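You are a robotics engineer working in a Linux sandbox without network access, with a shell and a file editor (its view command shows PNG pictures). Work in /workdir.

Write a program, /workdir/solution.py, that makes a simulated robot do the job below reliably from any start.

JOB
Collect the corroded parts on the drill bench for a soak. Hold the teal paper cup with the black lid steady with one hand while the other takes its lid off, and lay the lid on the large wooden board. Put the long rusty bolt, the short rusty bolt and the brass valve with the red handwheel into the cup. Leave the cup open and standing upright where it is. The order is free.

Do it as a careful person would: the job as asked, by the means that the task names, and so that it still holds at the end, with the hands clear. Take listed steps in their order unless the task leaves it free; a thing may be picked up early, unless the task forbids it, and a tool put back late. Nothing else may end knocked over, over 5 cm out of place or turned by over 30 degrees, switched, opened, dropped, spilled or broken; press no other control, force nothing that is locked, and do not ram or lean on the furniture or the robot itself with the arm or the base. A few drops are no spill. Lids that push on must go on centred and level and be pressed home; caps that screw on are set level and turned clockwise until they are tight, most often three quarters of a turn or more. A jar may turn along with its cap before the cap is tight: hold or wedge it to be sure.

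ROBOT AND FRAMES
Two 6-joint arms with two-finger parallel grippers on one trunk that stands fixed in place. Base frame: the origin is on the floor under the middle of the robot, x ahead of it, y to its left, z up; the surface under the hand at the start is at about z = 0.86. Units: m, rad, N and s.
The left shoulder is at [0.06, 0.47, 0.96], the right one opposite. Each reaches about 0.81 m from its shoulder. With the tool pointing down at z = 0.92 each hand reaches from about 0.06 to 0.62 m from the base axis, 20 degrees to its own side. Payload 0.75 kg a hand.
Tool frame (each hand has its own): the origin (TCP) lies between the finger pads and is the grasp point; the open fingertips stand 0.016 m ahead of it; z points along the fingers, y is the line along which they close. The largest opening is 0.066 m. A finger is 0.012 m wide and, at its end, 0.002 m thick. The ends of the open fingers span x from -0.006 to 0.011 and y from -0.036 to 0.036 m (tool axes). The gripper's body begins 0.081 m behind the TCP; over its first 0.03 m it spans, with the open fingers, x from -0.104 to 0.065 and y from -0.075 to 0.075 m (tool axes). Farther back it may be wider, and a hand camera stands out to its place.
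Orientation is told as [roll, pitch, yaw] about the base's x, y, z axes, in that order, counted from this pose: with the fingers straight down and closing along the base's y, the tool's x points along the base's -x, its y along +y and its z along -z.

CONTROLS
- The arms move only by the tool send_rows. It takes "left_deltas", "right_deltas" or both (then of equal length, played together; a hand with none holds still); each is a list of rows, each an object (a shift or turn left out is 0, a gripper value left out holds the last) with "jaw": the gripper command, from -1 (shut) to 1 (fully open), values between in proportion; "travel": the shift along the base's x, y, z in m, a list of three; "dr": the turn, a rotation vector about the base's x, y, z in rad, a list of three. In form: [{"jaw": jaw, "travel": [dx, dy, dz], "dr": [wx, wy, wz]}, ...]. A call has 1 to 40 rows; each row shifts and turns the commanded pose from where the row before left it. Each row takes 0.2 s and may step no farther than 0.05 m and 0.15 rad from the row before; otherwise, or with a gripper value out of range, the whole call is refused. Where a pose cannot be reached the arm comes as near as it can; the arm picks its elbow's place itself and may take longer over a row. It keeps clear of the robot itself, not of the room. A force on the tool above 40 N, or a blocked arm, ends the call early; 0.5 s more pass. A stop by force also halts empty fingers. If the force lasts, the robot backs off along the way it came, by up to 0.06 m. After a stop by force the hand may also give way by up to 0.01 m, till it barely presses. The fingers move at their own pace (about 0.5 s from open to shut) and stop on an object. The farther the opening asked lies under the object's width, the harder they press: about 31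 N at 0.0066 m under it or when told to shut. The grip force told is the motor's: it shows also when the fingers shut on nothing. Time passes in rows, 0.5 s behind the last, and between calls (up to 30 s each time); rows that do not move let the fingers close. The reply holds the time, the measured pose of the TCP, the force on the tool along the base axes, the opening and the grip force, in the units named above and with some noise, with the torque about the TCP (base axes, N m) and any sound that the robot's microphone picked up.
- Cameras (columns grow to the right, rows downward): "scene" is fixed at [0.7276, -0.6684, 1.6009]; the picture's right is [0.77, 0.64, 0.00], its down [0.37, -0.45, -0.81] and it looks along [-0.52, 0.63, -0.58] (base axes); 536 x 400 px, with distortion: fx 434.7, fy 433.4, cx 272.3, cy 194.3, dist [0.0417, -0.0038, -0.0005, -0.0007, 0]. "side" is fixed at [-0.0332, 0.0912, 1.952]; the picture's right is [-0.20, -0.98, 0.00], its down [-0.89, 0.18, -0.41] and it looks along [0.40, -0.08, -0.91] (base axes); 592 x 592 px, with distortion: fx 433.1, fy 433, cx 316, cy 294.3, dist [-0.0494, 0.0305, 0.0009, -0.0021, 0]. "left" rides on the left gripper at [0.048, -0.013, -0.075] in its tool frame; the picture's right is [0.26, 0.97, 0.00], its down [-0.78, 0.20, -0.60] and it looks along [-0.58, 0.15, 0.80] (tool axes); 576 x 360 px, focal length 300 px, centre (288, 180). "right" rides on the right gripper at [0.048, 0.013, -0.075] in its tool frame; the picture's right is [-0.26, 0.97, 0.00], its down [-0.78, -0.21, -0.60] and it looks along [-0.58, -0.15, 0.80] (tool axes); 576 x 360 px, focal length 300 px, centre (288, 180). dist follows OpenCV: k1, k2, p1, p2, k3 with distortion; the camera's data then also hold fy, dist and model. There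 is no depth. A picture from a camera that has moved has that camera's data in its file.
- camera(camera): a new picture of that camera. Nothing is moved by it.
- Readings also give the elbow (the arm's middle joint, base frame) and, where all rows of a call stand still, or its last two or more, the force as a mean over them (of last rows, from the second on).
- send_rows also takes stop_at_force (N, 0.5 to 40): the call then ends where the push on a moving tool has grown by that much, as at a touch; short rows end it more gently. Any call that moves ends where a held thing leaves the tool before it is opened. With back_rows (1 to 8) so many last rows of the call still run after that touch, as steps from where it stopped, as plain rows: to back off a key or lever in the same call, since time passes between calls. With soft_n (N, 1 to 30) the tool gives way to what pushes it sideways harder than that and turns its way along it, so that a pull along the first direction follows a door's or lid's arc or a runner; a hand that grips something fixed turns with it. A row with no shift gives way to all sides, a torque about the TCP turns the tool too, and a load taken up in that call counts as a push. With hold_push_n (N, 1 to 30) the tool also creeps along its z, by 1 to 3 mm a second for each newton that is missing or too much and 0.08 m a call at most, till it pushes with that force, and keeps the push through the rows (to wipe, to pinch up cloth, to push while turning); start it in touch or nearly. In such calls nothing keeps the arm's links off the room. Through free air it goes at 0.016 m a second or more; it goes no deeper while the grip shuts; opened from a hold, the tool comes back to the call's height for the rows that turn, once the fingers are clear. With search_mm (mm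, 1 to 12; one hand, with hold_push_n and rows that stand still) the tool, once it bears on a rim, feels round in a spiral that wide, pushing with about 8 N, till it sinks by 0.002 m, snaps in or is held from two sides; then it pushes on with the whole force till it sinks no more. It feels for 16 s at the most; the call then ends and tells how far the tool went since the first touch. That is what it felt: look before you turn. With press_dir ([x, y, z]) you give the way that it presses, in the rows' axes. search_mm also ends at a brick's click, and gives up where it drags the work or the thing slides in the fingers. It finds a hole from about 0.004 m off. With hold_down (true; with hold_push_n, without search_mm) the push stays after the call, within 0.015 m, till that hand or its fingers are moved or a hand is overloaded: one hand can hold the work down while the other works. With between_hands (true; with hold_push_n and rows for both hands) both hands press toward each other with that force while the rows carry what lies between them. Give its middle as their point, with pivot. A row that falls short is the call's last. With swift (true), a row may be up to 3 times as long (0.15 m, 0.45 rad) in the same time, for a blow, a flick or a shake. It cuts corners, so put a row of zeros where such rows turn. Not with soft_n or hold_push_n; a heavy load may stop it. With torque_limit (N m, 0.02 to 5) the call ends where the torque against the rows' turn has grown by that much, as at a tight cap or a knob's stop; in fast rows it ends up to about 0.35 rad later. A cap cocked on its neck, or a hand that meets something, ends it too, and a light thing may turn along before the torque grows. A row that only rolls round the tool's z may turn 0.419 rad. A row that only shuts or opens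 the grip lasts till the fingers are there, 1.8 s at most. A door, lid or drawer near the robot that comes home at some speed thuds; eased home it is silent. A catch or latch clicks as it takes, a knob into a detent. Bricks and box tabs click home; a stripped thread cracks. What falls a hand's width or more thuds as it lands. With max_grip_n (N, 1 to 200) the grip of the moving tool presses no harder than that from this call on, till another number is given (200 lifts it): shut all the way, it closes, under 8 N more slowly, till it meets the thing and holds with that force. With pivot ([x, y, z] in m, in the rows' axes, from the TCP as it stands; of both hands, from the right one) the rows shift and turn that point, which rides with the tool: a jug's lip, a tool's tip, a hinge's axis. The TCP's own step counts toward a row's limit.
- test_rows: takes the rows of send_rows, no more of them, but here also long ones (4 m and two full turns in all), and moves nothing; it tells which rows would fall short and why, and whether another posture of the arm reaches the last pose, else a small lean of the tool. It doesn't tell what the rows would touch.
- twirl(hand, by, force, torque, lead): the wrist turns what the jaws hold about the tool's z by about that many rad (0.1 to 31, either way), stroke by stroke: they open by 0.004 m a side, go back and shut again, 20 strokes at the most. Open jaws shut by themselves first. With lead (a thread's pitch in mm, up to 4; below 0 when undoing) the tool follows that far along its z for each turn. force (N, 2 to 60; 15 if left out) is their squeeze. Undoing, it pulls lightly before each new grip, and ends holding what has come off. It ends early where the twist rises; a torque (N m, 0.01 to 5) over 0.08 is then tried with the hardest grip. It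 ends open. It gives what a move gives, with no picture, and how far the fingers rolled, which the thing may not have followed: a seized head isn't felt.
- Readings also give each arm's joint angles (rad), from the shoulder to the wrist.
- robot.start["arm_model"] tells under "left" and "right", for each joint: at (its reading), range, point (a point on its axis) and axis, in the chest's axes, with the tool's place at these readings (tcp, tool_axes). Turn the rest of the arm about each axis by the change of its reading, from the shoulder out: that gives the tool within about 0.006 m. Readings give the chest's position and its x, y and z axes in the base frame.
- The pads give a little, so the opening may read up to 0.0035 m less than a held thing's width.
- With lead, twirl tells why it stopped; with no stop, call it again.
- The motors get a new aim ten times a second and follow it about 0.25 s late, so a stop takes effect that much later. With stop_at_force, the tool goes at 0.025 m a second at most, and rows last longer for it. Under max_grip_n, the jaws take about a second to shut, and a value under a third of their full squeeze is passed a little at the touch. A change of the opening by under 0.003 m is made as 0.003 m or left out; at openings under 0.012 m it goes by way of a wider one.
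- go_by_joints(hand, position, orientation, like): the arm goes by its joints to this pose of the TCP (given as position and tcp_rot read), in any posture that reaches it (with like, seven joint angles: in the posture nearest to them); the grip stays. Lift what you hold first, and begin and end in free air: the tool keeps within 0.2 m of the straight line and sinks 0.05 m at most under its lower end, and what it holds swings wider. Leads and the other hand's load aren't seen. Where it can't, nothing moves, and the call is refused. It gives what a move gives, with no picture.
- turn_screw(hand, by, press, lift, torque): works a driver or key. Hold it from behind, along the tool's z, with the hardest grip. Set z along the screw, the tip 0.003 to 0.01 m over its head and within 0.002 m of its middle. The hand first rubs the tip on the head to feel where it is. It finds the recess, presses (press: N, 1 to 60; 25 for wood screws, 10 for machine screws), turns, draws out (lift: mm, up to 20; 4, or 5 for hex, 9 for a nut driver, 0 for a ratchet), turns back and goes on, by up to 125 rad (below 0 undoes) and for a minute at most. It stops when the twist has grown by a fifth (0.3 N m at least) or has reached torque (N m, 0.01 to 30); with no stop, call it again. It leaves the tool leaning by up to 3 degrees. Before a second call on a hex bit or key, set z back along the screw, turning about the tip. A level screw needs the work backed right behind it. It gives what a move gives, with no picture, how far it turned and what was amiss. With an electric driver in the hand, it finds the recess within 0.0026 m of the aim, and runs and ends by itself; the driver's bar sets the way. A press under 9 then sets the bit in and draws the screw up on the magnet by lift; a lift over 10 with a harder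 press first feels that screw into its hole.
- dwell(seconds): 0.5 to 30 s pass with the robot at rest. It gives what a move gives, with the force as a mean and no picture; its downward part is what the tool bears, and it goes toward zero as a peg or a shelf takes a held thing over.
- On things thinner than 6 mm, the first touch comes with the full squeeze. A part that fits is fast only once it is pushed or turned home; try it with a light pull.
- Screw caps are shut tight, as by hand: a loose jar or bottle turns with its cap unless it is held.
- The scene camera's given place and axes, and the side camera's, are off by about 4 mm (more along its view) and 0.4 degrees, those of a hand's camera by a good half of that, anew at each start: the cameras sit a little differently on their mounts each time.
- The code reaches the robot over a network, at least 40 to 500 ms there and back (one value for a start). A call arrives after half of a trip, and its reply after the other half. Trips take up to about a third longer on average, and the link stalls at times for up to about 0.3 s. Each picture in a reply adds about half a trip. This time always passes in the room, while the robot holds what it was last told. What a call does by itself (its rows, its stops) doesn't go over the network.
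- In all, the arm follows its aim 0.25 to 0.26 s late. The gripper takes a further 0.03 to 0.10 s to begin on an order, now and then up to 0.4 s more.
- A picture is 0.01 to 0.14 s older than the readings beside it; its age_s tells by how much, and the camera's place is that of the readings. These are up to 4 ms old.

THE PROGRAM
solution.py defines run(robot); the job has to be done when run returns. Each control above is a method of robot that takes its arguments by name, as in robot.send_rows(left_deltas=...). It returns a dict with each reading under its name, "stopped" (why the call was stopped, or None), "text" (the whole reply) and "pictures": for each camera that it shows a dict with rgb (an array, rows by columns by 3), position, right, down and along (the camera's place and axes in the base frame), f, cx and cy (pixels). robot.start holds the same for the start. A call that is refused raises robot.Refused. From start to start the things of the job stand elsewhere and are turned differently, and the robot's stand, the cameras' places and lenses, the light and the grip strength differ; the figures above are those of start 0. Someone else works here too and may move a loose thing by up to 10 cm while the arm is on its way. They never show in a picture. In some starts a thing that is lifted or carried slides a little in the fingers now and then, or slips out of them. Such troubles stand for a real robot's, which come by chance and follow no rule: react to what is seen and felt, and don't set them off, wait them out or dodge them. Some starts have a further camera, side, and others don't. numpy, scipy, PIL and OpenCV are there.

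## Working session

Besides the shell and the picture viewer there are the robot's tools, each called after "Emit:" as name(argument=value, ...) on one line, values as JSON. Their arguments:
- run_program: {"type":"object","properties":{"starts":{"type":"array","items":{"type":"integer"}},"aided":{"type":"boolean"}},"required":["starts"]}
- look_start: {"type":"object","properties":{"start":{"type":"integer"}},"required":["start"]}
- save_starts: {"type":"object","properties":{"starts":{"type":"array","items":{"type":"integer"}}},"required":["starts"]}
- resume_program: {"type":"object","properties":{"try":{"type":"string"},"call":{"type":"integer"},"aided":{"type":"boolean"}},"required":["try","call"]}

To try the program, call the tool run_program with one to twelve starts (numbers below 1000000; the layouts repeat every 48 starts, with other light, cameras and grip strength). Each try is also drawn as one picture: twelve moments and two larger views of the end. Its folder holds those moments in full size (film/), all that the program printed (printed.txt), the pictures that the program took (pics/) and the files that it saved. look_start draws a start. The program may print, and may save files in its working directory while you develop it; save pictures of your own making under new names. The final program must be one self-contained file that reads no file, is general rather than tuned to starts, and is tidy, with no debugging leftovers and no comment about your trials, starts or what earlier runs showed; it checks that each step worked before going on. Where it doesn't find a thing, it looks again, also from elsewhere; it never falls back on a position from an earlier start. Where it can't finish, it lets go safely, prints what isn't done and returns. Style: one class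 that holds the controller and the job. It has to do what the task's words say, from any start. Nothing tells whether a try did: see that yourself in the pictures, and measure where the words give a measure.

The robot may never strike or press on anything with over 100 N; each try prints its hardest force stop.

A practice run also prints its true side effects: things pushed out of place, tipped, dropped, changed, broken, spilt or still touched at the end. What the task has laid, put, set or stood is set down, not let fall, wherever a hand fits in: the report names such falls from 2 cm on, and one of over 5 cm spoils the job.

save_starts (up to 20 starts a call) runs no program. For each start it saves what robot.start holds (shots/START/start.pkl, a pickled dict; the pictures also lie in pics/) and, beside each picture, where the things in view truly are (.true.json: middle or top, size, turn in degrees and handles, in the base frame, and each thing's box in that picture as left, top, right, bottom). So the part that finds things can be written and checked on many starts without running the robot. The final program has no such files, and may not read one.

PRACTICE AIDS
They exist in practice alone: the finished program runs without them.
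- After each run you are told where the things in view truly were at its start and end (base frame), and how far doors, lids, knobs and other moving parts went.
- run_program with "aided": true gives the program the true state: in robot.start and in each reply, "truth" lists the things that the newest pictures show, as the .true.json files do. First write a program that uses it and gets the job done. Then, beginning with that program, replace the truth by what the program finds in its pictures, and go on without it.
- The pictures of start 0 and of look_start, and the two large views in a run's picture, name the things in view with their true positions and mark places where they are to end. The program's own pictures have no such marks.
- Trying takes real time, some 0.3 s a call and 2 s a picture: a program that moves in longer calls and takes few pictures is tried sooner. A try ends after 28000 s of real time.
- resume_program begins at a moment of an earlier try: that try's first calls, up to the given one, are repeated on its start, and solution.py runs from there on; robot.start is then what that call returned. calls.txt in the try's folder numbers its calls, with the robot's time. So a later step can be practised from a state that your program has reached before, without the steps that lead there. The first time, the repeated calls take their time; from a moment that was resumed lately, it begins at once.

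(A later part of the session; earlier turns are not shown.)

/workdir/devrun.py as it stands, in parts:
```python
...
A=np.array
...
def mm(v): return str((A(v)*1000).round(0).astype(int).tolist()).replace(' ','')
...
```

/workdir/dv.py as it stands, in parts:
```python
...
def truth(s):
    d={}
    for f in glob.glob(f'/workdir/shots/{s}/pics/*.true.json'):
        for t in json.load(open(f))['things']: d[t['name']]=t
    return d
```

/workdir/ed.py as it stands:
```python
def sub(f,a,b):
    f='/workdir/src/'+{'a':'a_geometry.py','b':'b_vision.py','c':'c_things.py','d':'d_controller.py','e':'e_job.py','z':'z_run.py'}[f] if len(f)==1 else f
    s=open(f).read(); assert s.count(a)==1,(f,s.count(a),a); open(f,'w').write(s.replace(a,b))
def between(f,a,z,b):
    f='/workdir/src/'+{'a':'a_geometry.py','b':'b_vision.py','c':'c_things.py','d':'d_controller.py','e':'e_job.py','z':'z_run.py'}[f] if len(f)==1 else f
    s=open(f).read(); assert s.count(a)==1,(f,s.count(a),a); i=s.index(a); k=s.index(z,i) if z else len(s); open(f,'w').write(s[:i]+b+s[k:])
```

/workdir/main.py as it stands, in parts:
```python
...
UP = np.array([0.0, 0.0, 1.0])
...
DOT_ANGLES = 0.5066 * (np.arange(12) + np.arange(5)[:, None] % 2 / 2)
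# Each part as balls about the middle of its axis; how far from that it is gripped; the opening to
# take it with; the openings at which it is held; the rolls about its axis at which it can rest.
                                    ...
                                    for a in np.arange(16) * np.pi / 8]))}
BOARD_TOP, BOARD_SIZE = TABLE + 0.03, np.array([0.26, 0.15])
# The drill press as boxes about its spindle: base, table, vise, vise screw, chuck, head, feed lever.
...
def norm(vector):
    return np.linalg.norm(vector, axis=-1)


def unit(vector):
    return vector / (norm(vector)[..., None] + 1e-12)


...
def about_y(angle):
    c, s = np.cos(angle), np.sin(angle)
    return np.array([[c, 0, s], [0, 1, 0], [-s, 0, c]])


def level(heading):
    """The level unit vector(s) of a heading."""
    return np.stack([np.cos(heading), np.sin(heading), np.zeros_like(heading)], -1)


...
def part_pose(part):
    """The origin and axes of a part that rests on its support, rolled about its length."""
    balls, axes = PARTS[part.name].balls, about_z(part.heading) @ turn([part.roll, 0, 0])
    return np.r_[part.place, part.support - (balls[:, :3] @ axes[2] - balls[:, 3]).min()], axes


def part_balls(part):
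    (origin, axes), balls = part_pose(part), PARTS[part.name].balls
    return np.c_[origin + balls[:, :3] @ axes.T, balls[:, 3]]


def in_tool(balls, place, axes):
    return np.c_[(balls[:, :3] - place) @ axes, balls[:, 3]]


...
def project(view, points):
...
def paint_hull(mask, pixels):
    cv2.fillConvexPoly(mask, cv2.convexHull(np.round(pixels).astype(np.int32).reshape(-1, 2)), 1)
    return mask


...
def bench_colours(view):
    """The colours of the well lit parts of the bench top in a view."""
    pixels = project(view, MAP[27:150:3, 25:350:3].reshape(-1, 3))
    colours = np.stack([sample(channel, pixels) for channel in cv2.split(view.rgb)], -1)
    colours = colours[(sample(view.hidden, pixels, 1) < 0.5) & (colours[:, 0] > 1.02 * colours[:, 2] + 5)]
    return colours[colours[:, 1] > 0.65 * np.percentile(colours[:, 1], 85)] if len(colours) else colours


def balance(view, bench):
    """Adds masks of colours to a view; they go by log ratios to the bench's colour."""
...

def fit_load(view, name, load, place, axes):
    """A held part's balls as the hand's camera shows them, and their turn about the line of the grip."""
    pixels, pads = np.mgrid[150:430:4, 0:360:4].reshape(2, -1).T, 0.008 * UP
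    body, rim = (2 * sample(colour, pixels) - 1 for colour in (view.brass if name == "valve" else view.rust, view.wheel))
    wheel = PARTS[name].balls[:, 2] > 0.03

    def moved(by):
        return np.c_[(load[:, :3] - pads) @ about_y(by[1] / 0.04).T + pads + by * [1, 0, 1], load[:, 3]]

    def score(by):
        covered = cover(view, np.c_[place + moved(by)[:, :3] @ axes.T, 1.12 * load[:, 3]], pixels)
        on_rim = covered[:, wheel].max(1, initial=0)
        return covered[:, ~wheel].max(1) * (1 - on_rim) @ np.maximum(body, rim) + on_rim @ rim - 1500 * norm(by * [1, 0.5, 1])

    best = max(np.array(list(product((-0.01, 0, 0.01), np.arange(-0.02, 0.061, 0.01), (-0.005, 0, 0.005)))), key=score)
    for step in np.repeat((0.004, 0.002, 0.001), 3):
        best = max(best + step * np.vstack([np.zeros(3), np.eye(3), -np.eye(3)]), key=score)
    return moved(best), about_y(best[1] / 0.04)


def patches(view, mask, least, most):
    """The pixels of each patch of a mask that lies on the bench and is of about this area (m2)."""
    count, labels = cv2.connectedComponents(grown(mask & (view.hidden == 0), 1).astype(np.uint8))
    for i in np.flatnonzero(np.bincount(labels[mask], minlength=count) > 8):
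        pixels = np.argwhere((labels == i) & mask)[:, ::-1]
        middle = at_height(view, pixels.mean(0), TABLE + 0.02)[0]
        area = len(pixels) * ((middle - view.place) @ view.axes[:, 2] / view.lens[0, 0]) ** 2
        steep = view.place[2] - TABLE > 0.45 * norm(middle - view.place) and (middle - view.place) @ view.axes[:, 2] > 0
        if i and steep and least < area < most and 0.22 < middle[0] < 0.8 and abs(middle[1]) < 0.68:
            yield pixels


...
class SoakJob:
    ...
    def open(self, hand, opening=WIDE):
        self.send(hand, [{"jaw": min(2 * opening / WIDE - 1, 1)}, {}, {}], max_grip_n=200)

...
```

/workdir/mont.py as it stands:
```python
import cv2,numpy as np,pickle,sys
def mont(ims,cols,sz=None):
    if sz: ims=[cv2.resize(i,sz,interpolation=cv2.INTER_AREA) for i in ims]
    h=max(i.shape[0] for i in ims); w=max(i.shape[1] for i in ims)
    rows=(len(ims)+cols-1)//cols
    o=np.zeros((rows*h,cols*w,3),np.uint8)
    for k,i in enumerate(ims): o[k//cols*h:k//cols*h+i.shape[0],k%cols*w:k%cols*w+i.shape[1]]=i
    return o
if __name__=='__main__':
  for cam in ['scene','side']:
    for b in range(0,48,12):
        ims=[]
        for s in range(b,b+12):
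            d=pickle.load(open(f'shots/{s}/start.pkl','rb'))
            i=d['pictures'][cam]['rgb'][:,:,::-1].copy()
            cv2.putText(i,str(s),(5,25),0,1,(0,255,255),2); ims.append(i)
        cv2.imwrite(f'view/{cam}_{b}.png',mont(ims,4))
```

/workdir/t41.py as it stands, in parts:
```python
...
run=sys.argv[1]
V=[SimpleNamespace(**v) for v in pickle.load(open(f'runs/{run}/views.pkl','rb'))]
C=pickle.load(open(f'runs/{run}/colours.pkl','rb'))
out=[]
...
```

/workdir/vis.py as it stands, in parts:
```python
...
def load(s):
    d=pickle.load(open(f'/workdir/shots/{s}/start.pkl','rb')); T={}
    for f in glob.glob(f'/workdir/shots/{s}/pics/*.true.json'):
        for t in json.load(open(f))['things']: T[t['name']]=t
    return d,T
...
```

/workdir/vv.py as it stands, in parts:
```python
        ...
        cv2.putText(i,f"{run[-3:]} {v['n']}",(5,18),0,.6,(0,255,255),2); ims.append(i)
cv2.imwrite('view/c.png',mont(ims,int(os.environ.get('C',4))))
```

```bash
cd /workdir && cat > t42.py <<'E'
from devrun import *
import sys,time,re
out=[]
for run in sys.argv[1:]:
  V=[SimpleNamespace(**v) for v in pickle.load(open(f'runs/{run}/views.pkl','rb'))]
  C=pickle.load(open(f'runs/{run}/colours.pkl','rb'))
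  P=pickle.load(open(f'runs/{run}/prep.pkl' if not run.startswith('040') else 'runs/039_start103/prep.pkl','rb'))
  off=np.r_[P['state'][24:26]-P['truth']['cup']['centre'][:2],0]; first={}
  for v in V:
    if v.camera!='right' or getattr(v,'tag','') not in ('picked','hover'): continue
    v.rgb=v.rgb.astype(np.float32)
    colours=bench_colours(v); bench=np.median(C['right'],0)
    balance(v,bench*(np.median(colours[:,1])/bench[1] if len(colours)>100 else 1))
    im=v.rgb.astype(np.uint8).copy(); load=first.setdefault(v.name,v.load)
    p,R=v.tool; t0=time.time(); L,T=fit_load(v,v.name,load,p,R); B=p+L[:,:3]@R.T
    t=v.truth[v.name]; c=(A(t['centre'])+off-p)@R
    mid=lambda L: (L[0,:3]+L[-1,:3])/2 if v.name!='valve' else L[:4,:3].mean(0)+.33*(L[5:21,:3].mean(0)-L[:4,:3].mean(0))
    ax=unit(L[3,:3]-L[0,:3])@R.T; up=unit(L[5:21,:3].mean(0)-L[:4,:3].mean(0))@R.T
    print(run[-3:],v.n,v.name[:5],'turn',np.degrees(np.arctan2(T[0,2],T[0,0])).round(),'nominal',mm(mid(load)),'fit',mm(mid(L)),'truth',mm(c),'err',mm(mid(L)-c),'max',mm(norm(L-load).max()),*(['tilt',np.degrees(np.arccos(up[2])).round(),t['tilt']] if v.name=='valve' else []))
    for b,r in zip(B,load[:,3]):
        c=project(v,b); cv2.circle(im,(int(c[0]),int(c[1])),int(r*300/((b-v.place)@v.axes[:,2])),(0,255,0),1)
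    cv2.putText(im,f'{run[-3:]} {v.n}',(195,20),0,.6,(255,255,0),2)
    out.append(im[:,190:400])
from mont import mont
cv2.imwrite('view/c.png',mont([i[...,::-1] for i in out],8))
E
python t42.py 042_start102 042_start103 042_start106 042_start113; python - <<'E'
import json,glob,numpy as np
r=[]
for s in range(48):
    for f in glob.glob(f'/workdir/shots/{s}/**/*.true.json',recursive=True):
        t=json.load(open(f)); t=t if isinstance(t,list) else t.get('things',t)
        c=[x for x in t if x['name']=='paper coffee cup']
        if c: r.append((round(float(np.hypot(c[0]['centre'][0]-.06,c[0]['centre'][1]+.47)),3),s)); break
print(' '.join(f'{a}:{s}' for a,s in sorted(r)))
E
```

```text
102 134 long  turn 0.0 nominal [-26,0,15] fit [-27,0,17] truth [-29,1,19] err [2,-1,-2] max 2
102 163 short turn 9.0 nominal [-14,0,12] fit [-23,0,18] truth [-15,1,15] err [-8,-1,3] max 13
102 167 short turn 3.0 nominal [-14,0,12] fit [-13,0,12] truth [-16,0,15] err [2,0,-3] max 2
102 171 short turn 3.0 nominal [-14,0,12] fit [-13,0,12] truth [-16,0,15] err [2,0,-2] max 2
102 203 valve turn -1.0 nominal [-28,0,-3] fit [-38,0,2] truth [-33,1,-2] err [-5,-1,4] max 11 tilt 98.0 99
102 207 valve turn -3.0 nominal [-28,0,-3] fit [-38,0,1] truth [-32,1,-2] err [-6,-1,3] max 11 tilt 97.0 100
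103 172 long  turn 6.0 nominal [-28,0,15] fit [-27,0,18] truth [-30,-1,19] err [2,1,-1] max 8
103 199 short turn 3.0 nominal [-14,0,12] fit [-15,0,13] truth [-17,-1,15] err [2,1,-2] max 4
103 228 valve turn 14.0 nominal [-28,0,-3] fit [-30,0,2] truth [-34,-2,-3] err [4,2,4] max 12 tilt 104.0 90
103 233 valve turn 9.0 nominal [-28,0,-3] fit [-30,0,-1] truth [-33,-1,-2] err [3,1,1] max 6 tilt 84.0 76
103 238 valve turn 13.0 nominal [-28,0,-3] fit [-28,0,-1] truth [-33,-2,-2] err [6,2,1] max 8 tilt 95.0 82
103 250 valve turn 42.0 nominal [-28,0,-3] fit [-35,0,19] truth [-30,-2,18] err [-5,2,1] max 44 tilt 123.0 133
103 333 valve turn 13.0 nominal [-28,0,-3] fit [-30,0,3] truth [-32,-2,-2] err [2,2,5] max 13 tilt 103.0 90
103 337 valve turn 14.0 nominal [-28,0,-3] fit [-29,0,3] truth [-32,-1,-2] err [3,1,4] max 13 tilt 96.0 81
103 344 valve turn 9.0 nominal [-28,0,-3] fit [-30,0,0] truth [-33,-1,-2] err [4,1,2] max 7 tilt 84.0 75
103 354 valve turn -17.0 nominal [-28,0,-3] fit [-25,0,-15] truth [-29,-1,-13] err [4,1,-2] max 21 tilt 58.0 57
103 360 valve turn -23.0 nominal [-28,0,-3] fit [-28,0,-16] truth [-29,0,-14] err [1,0,-2] max 23 tilt 84.0 89
106 163 long  turn -1.0 nominal [-26,0,20] fit [-29,0,21] truth [-31,2,25] err [3,-2,-3] max 3
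106 191 short turn -3.0 nominal [-12,0,11] fit [-12,0,10] truth [-16,1,16] err [4,-1,-6] max 3
106 220 valve turn 14.0 nominal [-28,0,-3] fit [-40,0,9] truth [-32,1,1] err [-8,-1,8] max 24 tilt 113.0 105
113 243 long  turn 0.0 nominal [-24,0,22] fit [-24,0,22] truth [-29,1,30] err [5,-1,-8] max 0
113 384 valve turn 10.0 nominal [-28,0,-3] fit [-30,0,1] truth [-32,2,0] err [2,-2,2] max 10 tilt 109.0 101
0.566:18 0.569:3 0.577:45 0.581:19 0.59:16 0.598:2 0.603:38 0.613:30 0.644:40 0.656:43 0.669:23 0.669:42 0.673:25 0.676:8 0.676:35 0.682:7 0.682:9 0.683:27 0.687:14 0.687:15 0.698:13 0.7:5 0.701:12 0.706:31 0.709:21 0.711:22 0.714:34 0.714:41 0.719:1 0.719:33 0.72:0 0.724:28 0.725:11 0.731:46 0.733:47 0.74:36 0.741:6 0.744:4 0.747:29 0.764:24 0.784:20 0.792:44 0.83:32 0.85:26 0.883:10 0.905:39 0.914:17 0.926:37
```

View /workdir/view/c.png

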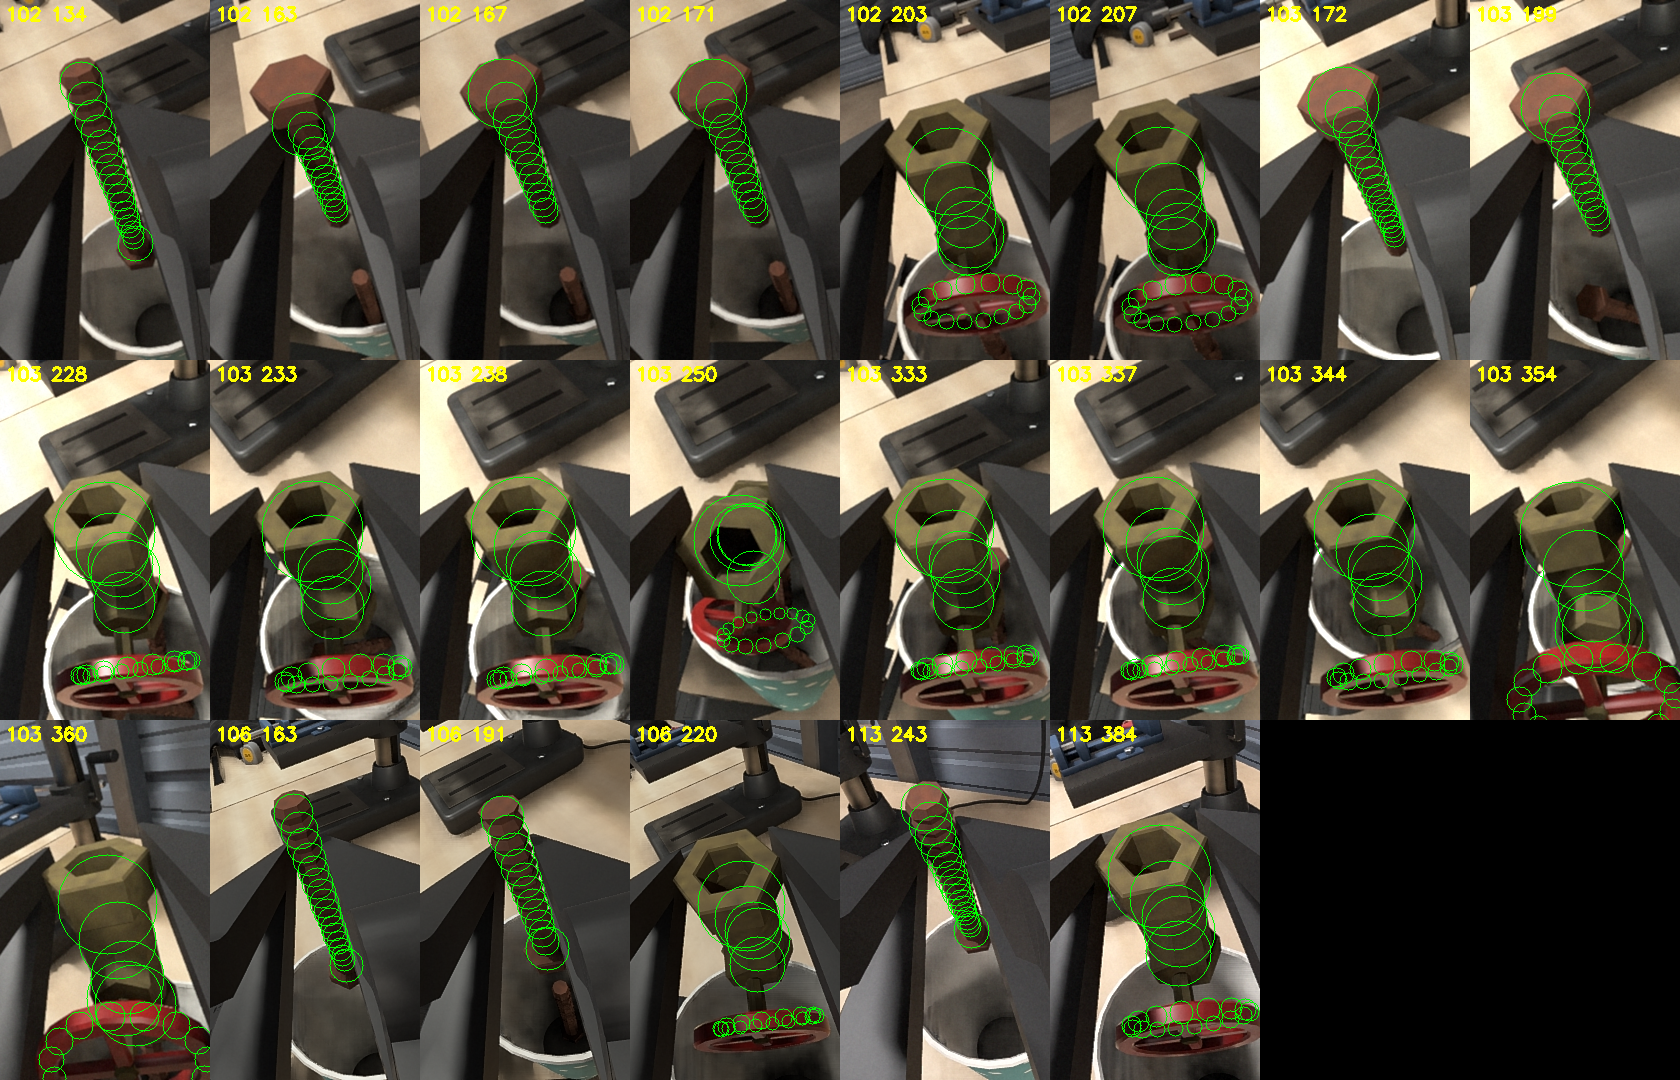

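```bash
cd /workdir && cat > t43.py <<'E'
from devrun import *
import sys
out=[]
for run,ns in (('042_start102',(163,203)),('042_start103',(199,228,250)),('042_start106',(191,220)),('042_start113',(384,))):
  V=[SimpleNamespace(**v) for v in pickle.load(open(f'runs/{run}/views.pkl','rb'))]
  C=pickle.load(open(f'runs/{run}/colours.pkl','rb'))
  for v in V:
    if v.camera!='right' or v.n not in ns: continue
    v.rgb=v.rgb.astype(np.float32)
    colours=bench_colours(v); bench=np.median(C['right'],0)
    balance(v,bench*(np.median(colours[:,1])/bench[1] if len(colours)>100 else 1))
    w=v.red-v.blue; h=v.red+v.blue
    m=np.zeros(v.rgb.shape,np.uint8); m[(w>.08)&~v.teal]=(255,255,0); m[(w>.08)&(h>.05)]=(255,128,0); m[(v.red>.22)]=(255,0,0)
    out.append(np.vstack([v.rgb.astype(np.uint8)[:,190:400],m[:,190:400]]))
cv2.imwrite('view/c.png',np.hstack(out)[...,::-1])
E
python t43.py
```

```text
(no output)
```

View /workdir/view/c.png

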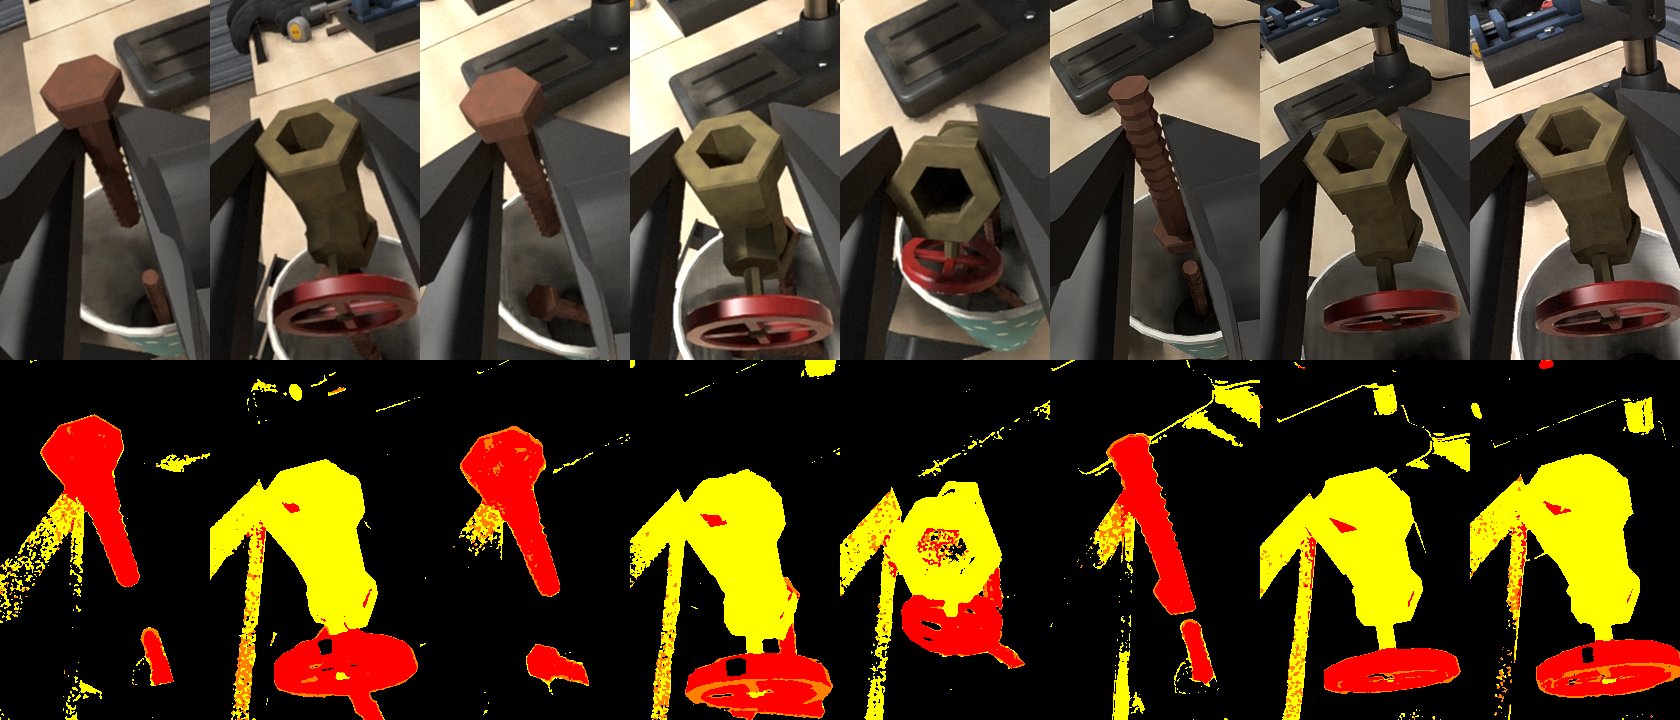

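```bash
cd /workdir && cat > e4.py <<'E'
from ed import *
between('a','# Each part as balls about','BOARD_TOP, BOARD_SIZE','''# Each part: how far from its middle it is gripped; the opening to take it with; the openings at which
# it is held; the rolls about its length at which it can rest; the slant at which it goes into the cup;
# its shape as balls (x, y, z, radius) and as drums (axis, from, to, radius, whether reddish).
PARTS = {name: SimpleNamespace(
    grip=half - 0.026, wide=0.034, held=(0.006, 0.024), rolls=[0], slant=-0.35,
    balls=np.array([(x, 0, 0, 0.006) for x in np.linspace(0.005 - half, half - 0.011, count)] + [(half - 0.007, 0, 0.001, 0.0095)]),
    drums=[(0, -half, half, 0.006, True), (0, half - 0.008, half, 0.0103, True)])
    for name, half, count in (("long bolt", 0.054, 16), ("short bolt", 0.039, 11))}
PARTS["valve"] = SimpleNamespace(
    grip=0.024, wide=0.052, held=(0.015, 0.046), rolls=[0, 1.44, np.pi], slant=0.0,
    balls=np.array([(-0.022, 0, 0, 0.0155), (-0.008, 0, 0, 0.013), (0.008, 0, 0, 0.013), (0.022, 0, 0, 0.0155), (0, 0, 0.017, 0.011)]
                   + [(0.0175 * np.cos(a), 0.0175 * np.sin(a), 0.038, 0.003) for a in np.arange(16) * np.pi / 8]),
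    drums=[(0, -0.035, -0.022, 0.016, False), (0, 0.022, 0.035, 0.016, False), (0, -0.03, 0.03, 0.012, False),
           (2, 0.0, 0.022, 0.011, False), (2, 0.035, 0.041, 0.02, True)])
''')
between('a','def part_balls(','def in_tool(','''def placed_balls(name, origin, axes):
    balls = PARTS[name].balls
    return np.c_[origin + balls[:, :3] @ axes.T, balls[:, 3]]


def part_balls(part):
    return placed_balls(part.name, *part_pose(part))


''')
between('c','def fit_load(','def patches(','''def fit_hold(view, name, hold, place, axes):
    """A held part's origin and axes in the tool frame, as it has turned and slid between the fingers."""
    warm = (view.red - view.blue > 0.08) & ~view.teal
    votes = [2 * mask - 1 for mask in (warm, warm & (view.red + view.blue > 0.05))]
    ring, pads = level(np.arange(12) * np.pi / 6), 0.008 * UP
    drums = [(np.roll(np.vstack([radius * ring + end * UP for end in ends]), axis + 1, 1), reddish)
             for axis, *ends, radius, reddish in PARTS[name].drums]

    def moved(by):
        pivot = about_y(by[1] / 0.04)
        return pivot @ (hold[0] - pads) + pads + by * [1, 0, 1], pivot @ hold[1]

    def score(by):
        (origin, own_axes), masks = moved(by), np.zeros((2, *warm.shape), np.uint8)
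        for points, reddish in drums:
            paint_hull(masks[int(reddish)], project(view, place + (origin + points @ own_axes.T) @ axes.T))
        return votes[0][masks[0] > masks[1]].sum() + votes[1][masks[1] > 0].sum() - 30000 * norm(by * [1, 0.5, 1])

    best = max(np.array(list(product((-0.01, 0, 0.01), np.arange(-0.03, 0.061, 0.01), (-0.005, 0, 0.005)))), key=score)
    for step in np.repeat((0.004, 0.002, 0.001), 3):
        best = max(best + step * np.array(list(product((0, 1, -1), repeat=3))), key=score)
    return moved(best)


''')
E
python e4.py; cat > t42.py <<'E'
from devrun import *
import sys,time,re
out=[]
for run in sys.argv[1:]:
  V=[SimpleNamespace(**v) for v in pickle.load(open(f'runs/{run}/views.pkl','rb'))]
  C=pickle.load(open(f'runs/{run}/colours.pkl','rb'))
  P=pickle.load(open(f'runs/{run}/prep.pkl' if not run.startswith('040') else 'runs/039_start103/prep.pkl','rb'))
  off=np.r_[P['state'][24:26]-P['truth']['cup']['centre'][:2],0]; first={}
  for v in V:
    if v.camera!='right' or getattr(v,'tag','') not in ('picked','hover'): continue
    v.rgb=v.rgb.astype(np.float32)
    colours=bench_colours(v); bench=np.median(C['right'],0)
    balance(v,bench*(np.median(colours[:,1])/bench[1] if len(colours)>100 else 1))
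    im=v.rgb.astype(np.uint8).copy(); load=first.setdefault(v.name,v.load)
    B0=PARTS[v.name].balls[:,:3]; L=load[:,:3]
    ex=unit(L[3]-L[0]); ez=unit(L[5:].mean(0)-L[:4].mean(0)) if v.name=='valve' else unit(np.cross(ex,[0,1,0])); ax=np.c_[ex,np.cross(ez,ex),ez]
    hold=(L[0]-ax@B0[0],ax)
    p,R=v.tool; t0=time.time(); o,a=fit_hold(v,v.name,hold,p,R); dt=time.time()-t0
    t=v.truth[v.name]; c=(A(t['centre'])+off-p)@R
    mid=lambda o,a: o+a@[0,0,.013*(v.name=='valve')]; T=a@ax.T
    print(run[-3:],v.n,v.name[:5],'turn',np.degrees(np.arctan2(T[0,2],T[0,0])).round(),'nominal',mm(mid(*hold)),'fit',mm(mid(o,a)),'truth',mm(c),'err',mm(mid(o,a)-c),'max',mm(norm(placed_balls(v.name,o,a)-placed_balls(v.name,*hold)).max()),*(['tilt',np.degrees(np.arccos((R@a)[2,2])).round(),t['tilt']] if v.name=='valve' else []),f'{dt:.1f}s')
    ring=level(np.arange(12)*np.pi/6)
    for axis,e0,e1,r,_ in PARTS[v.name].drums:
        pts=np.roll(np.vstack([r*ring+e*UP for e in (e0,e1)]),axis+1,1)
        cv2.polylines(im,[cv2.convexHull(np.round(project(v,p+(o+pts@a.T)@R.T)).astype(np.int32))],True,(0,255,0),1)
    cv2.putText(im,f'{run[-3:]} {v.n}',(195,20),0,.6,(255,255,0),2)
    out.append(im[:,190:400])
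from mont import mont
cv2.imwrite('view/c.png',mont([i[...,::-1] for i in out],8))
E
python t42.py 042_start102 042_start103 042_start106 042_start113
```

```text
102 134 long  turn 0.0 nominal [-27,0,16] fit [-29,0,17] truth [-29,1,19] err [0,-1,-2] max 2 0.2s
102 163 short turn 6.0 nominal [-13,0,12] fit [-16,0,17] truth [-15,1,15] err [-1,-1,2] max 9 0.2s
102 167 short turn 4.0 nominal [-13,0,12] fit [-16,0,17] truth [-16,0,15] err [0,0,2] max 8 0.1s
102 171 short turn 4.0 nominal [-13,0,12] fit [-15,0,15] truth [-16,0,15] err [0,0,0] max 6 0.1s
102 203 valve turn -0.0 nominal [-28,0,-3] fit [-32,0,-3] truth [-33,1,-2] err [0,-1,-1] max 4 tilt 99.0 99 0.2s
102 207 valve turn -0.0 nominal [-28,0,-3] fit [-32,0,-3] truth [-32,1,-2] err [0,-1,-1] max 4 tilt 100.0 100 0.2s
103 172 long  turn 6.0 nominal [-27,0,16] fit [-29,0,17] truth [-30,-1,19] err [0,1,-2] max 6 0.1s
103 199 short turn 6.0 nominal [-13,0,12] fit [-16,0,13] truth [-17,-1,15] err [1,1,-2] max 5 0.1s
103 228 valve turn -0.0 nominal [-28,0,-3] fit [-32,0,-4] truth [-34,-2,-3] err [1,2,-1] max 4 tilt 90.0 90 0.2s
103 233 valve turn -1.0 nominal [-28,0,-3] fit [-34,0,-2] truth [-33,-1,-2] err [-1,1,0] max 6 tilt 74.0 76 0.2s
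103 238 valve turn 1.0 nominal [-28,0,-3] fit [-32,0,-3] truth [-33,-2,-2] err [2,2,-1] max 4 tilt 83.0 82 0.2s
103 250 valve turn 52.0 nominal [-28,0,-3] fit [-27,0,12] truth [-30,-2,18] err [3,2,-6] max 42 tilt 133.0 133 0.2s
103 333 valve turn -0.0 nominal [-28,0,-3] fit [-32,0,-3] truth [-32,-2,-2] err [0,2,-1] max 4 tilt 90.0 90 0.2s
103 337 valve turn -0.0 nominal [-28,0,-3] fit [-32,0,-3] truth [-32,-1,-2] err [0,1,-1] max 4 tilt 81.0 81 0.2s
103 344 valve turn -0.0 nominal [-28,0,-3] fit [-32,0,-3] truth [-33,-1,-2] err [1,1,-1] max 4 tilt 75.0 75 0.2s
103 354 valve turn -24.0 nominal [-28,0,-3] fit [-23,0,-21] truth [-29,-1,-13] err [6,1,-8] max 30 tilt 51.0 57 0.2s
103 360 valve turn -20.0 nominal [-28,0,-3] fit [-27,0,-16] truth [-29,0,-14] err [2,0,-3] max 22 tilt 87.0 89 0.2s
106 163 long  turn -1.0 nominal [-27,0,21] fit [-31,0,25] truth [-31,2,25] err [0,-2,0] max 7 0.1s
106 191 short turn -1.0 nominal [-13,0,12] fit [-14,0,11] truth [-16,1,16] err [3,-1,-5] max 2 0.1s
106 220 valve turn 7.0 nominal [-28,0,-3] fit [-32,0,-1] truth [-32,1,1] err [0,-1,-2] max 8 tilt 106.0 105 0.2s
113 243 long  turn -3.0 nominal [-25,0,23] fit [-30,0,30] truth [-29,1,30] err [-2,-1,0] max 10 0.1s
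113 384 valve turn 4.0 nominal [-28,0,-3] fit [-32,0,-2] truth [-32,2,0] err [0,-2,-2] max 6 tilt 103.0 101 0.2s
```

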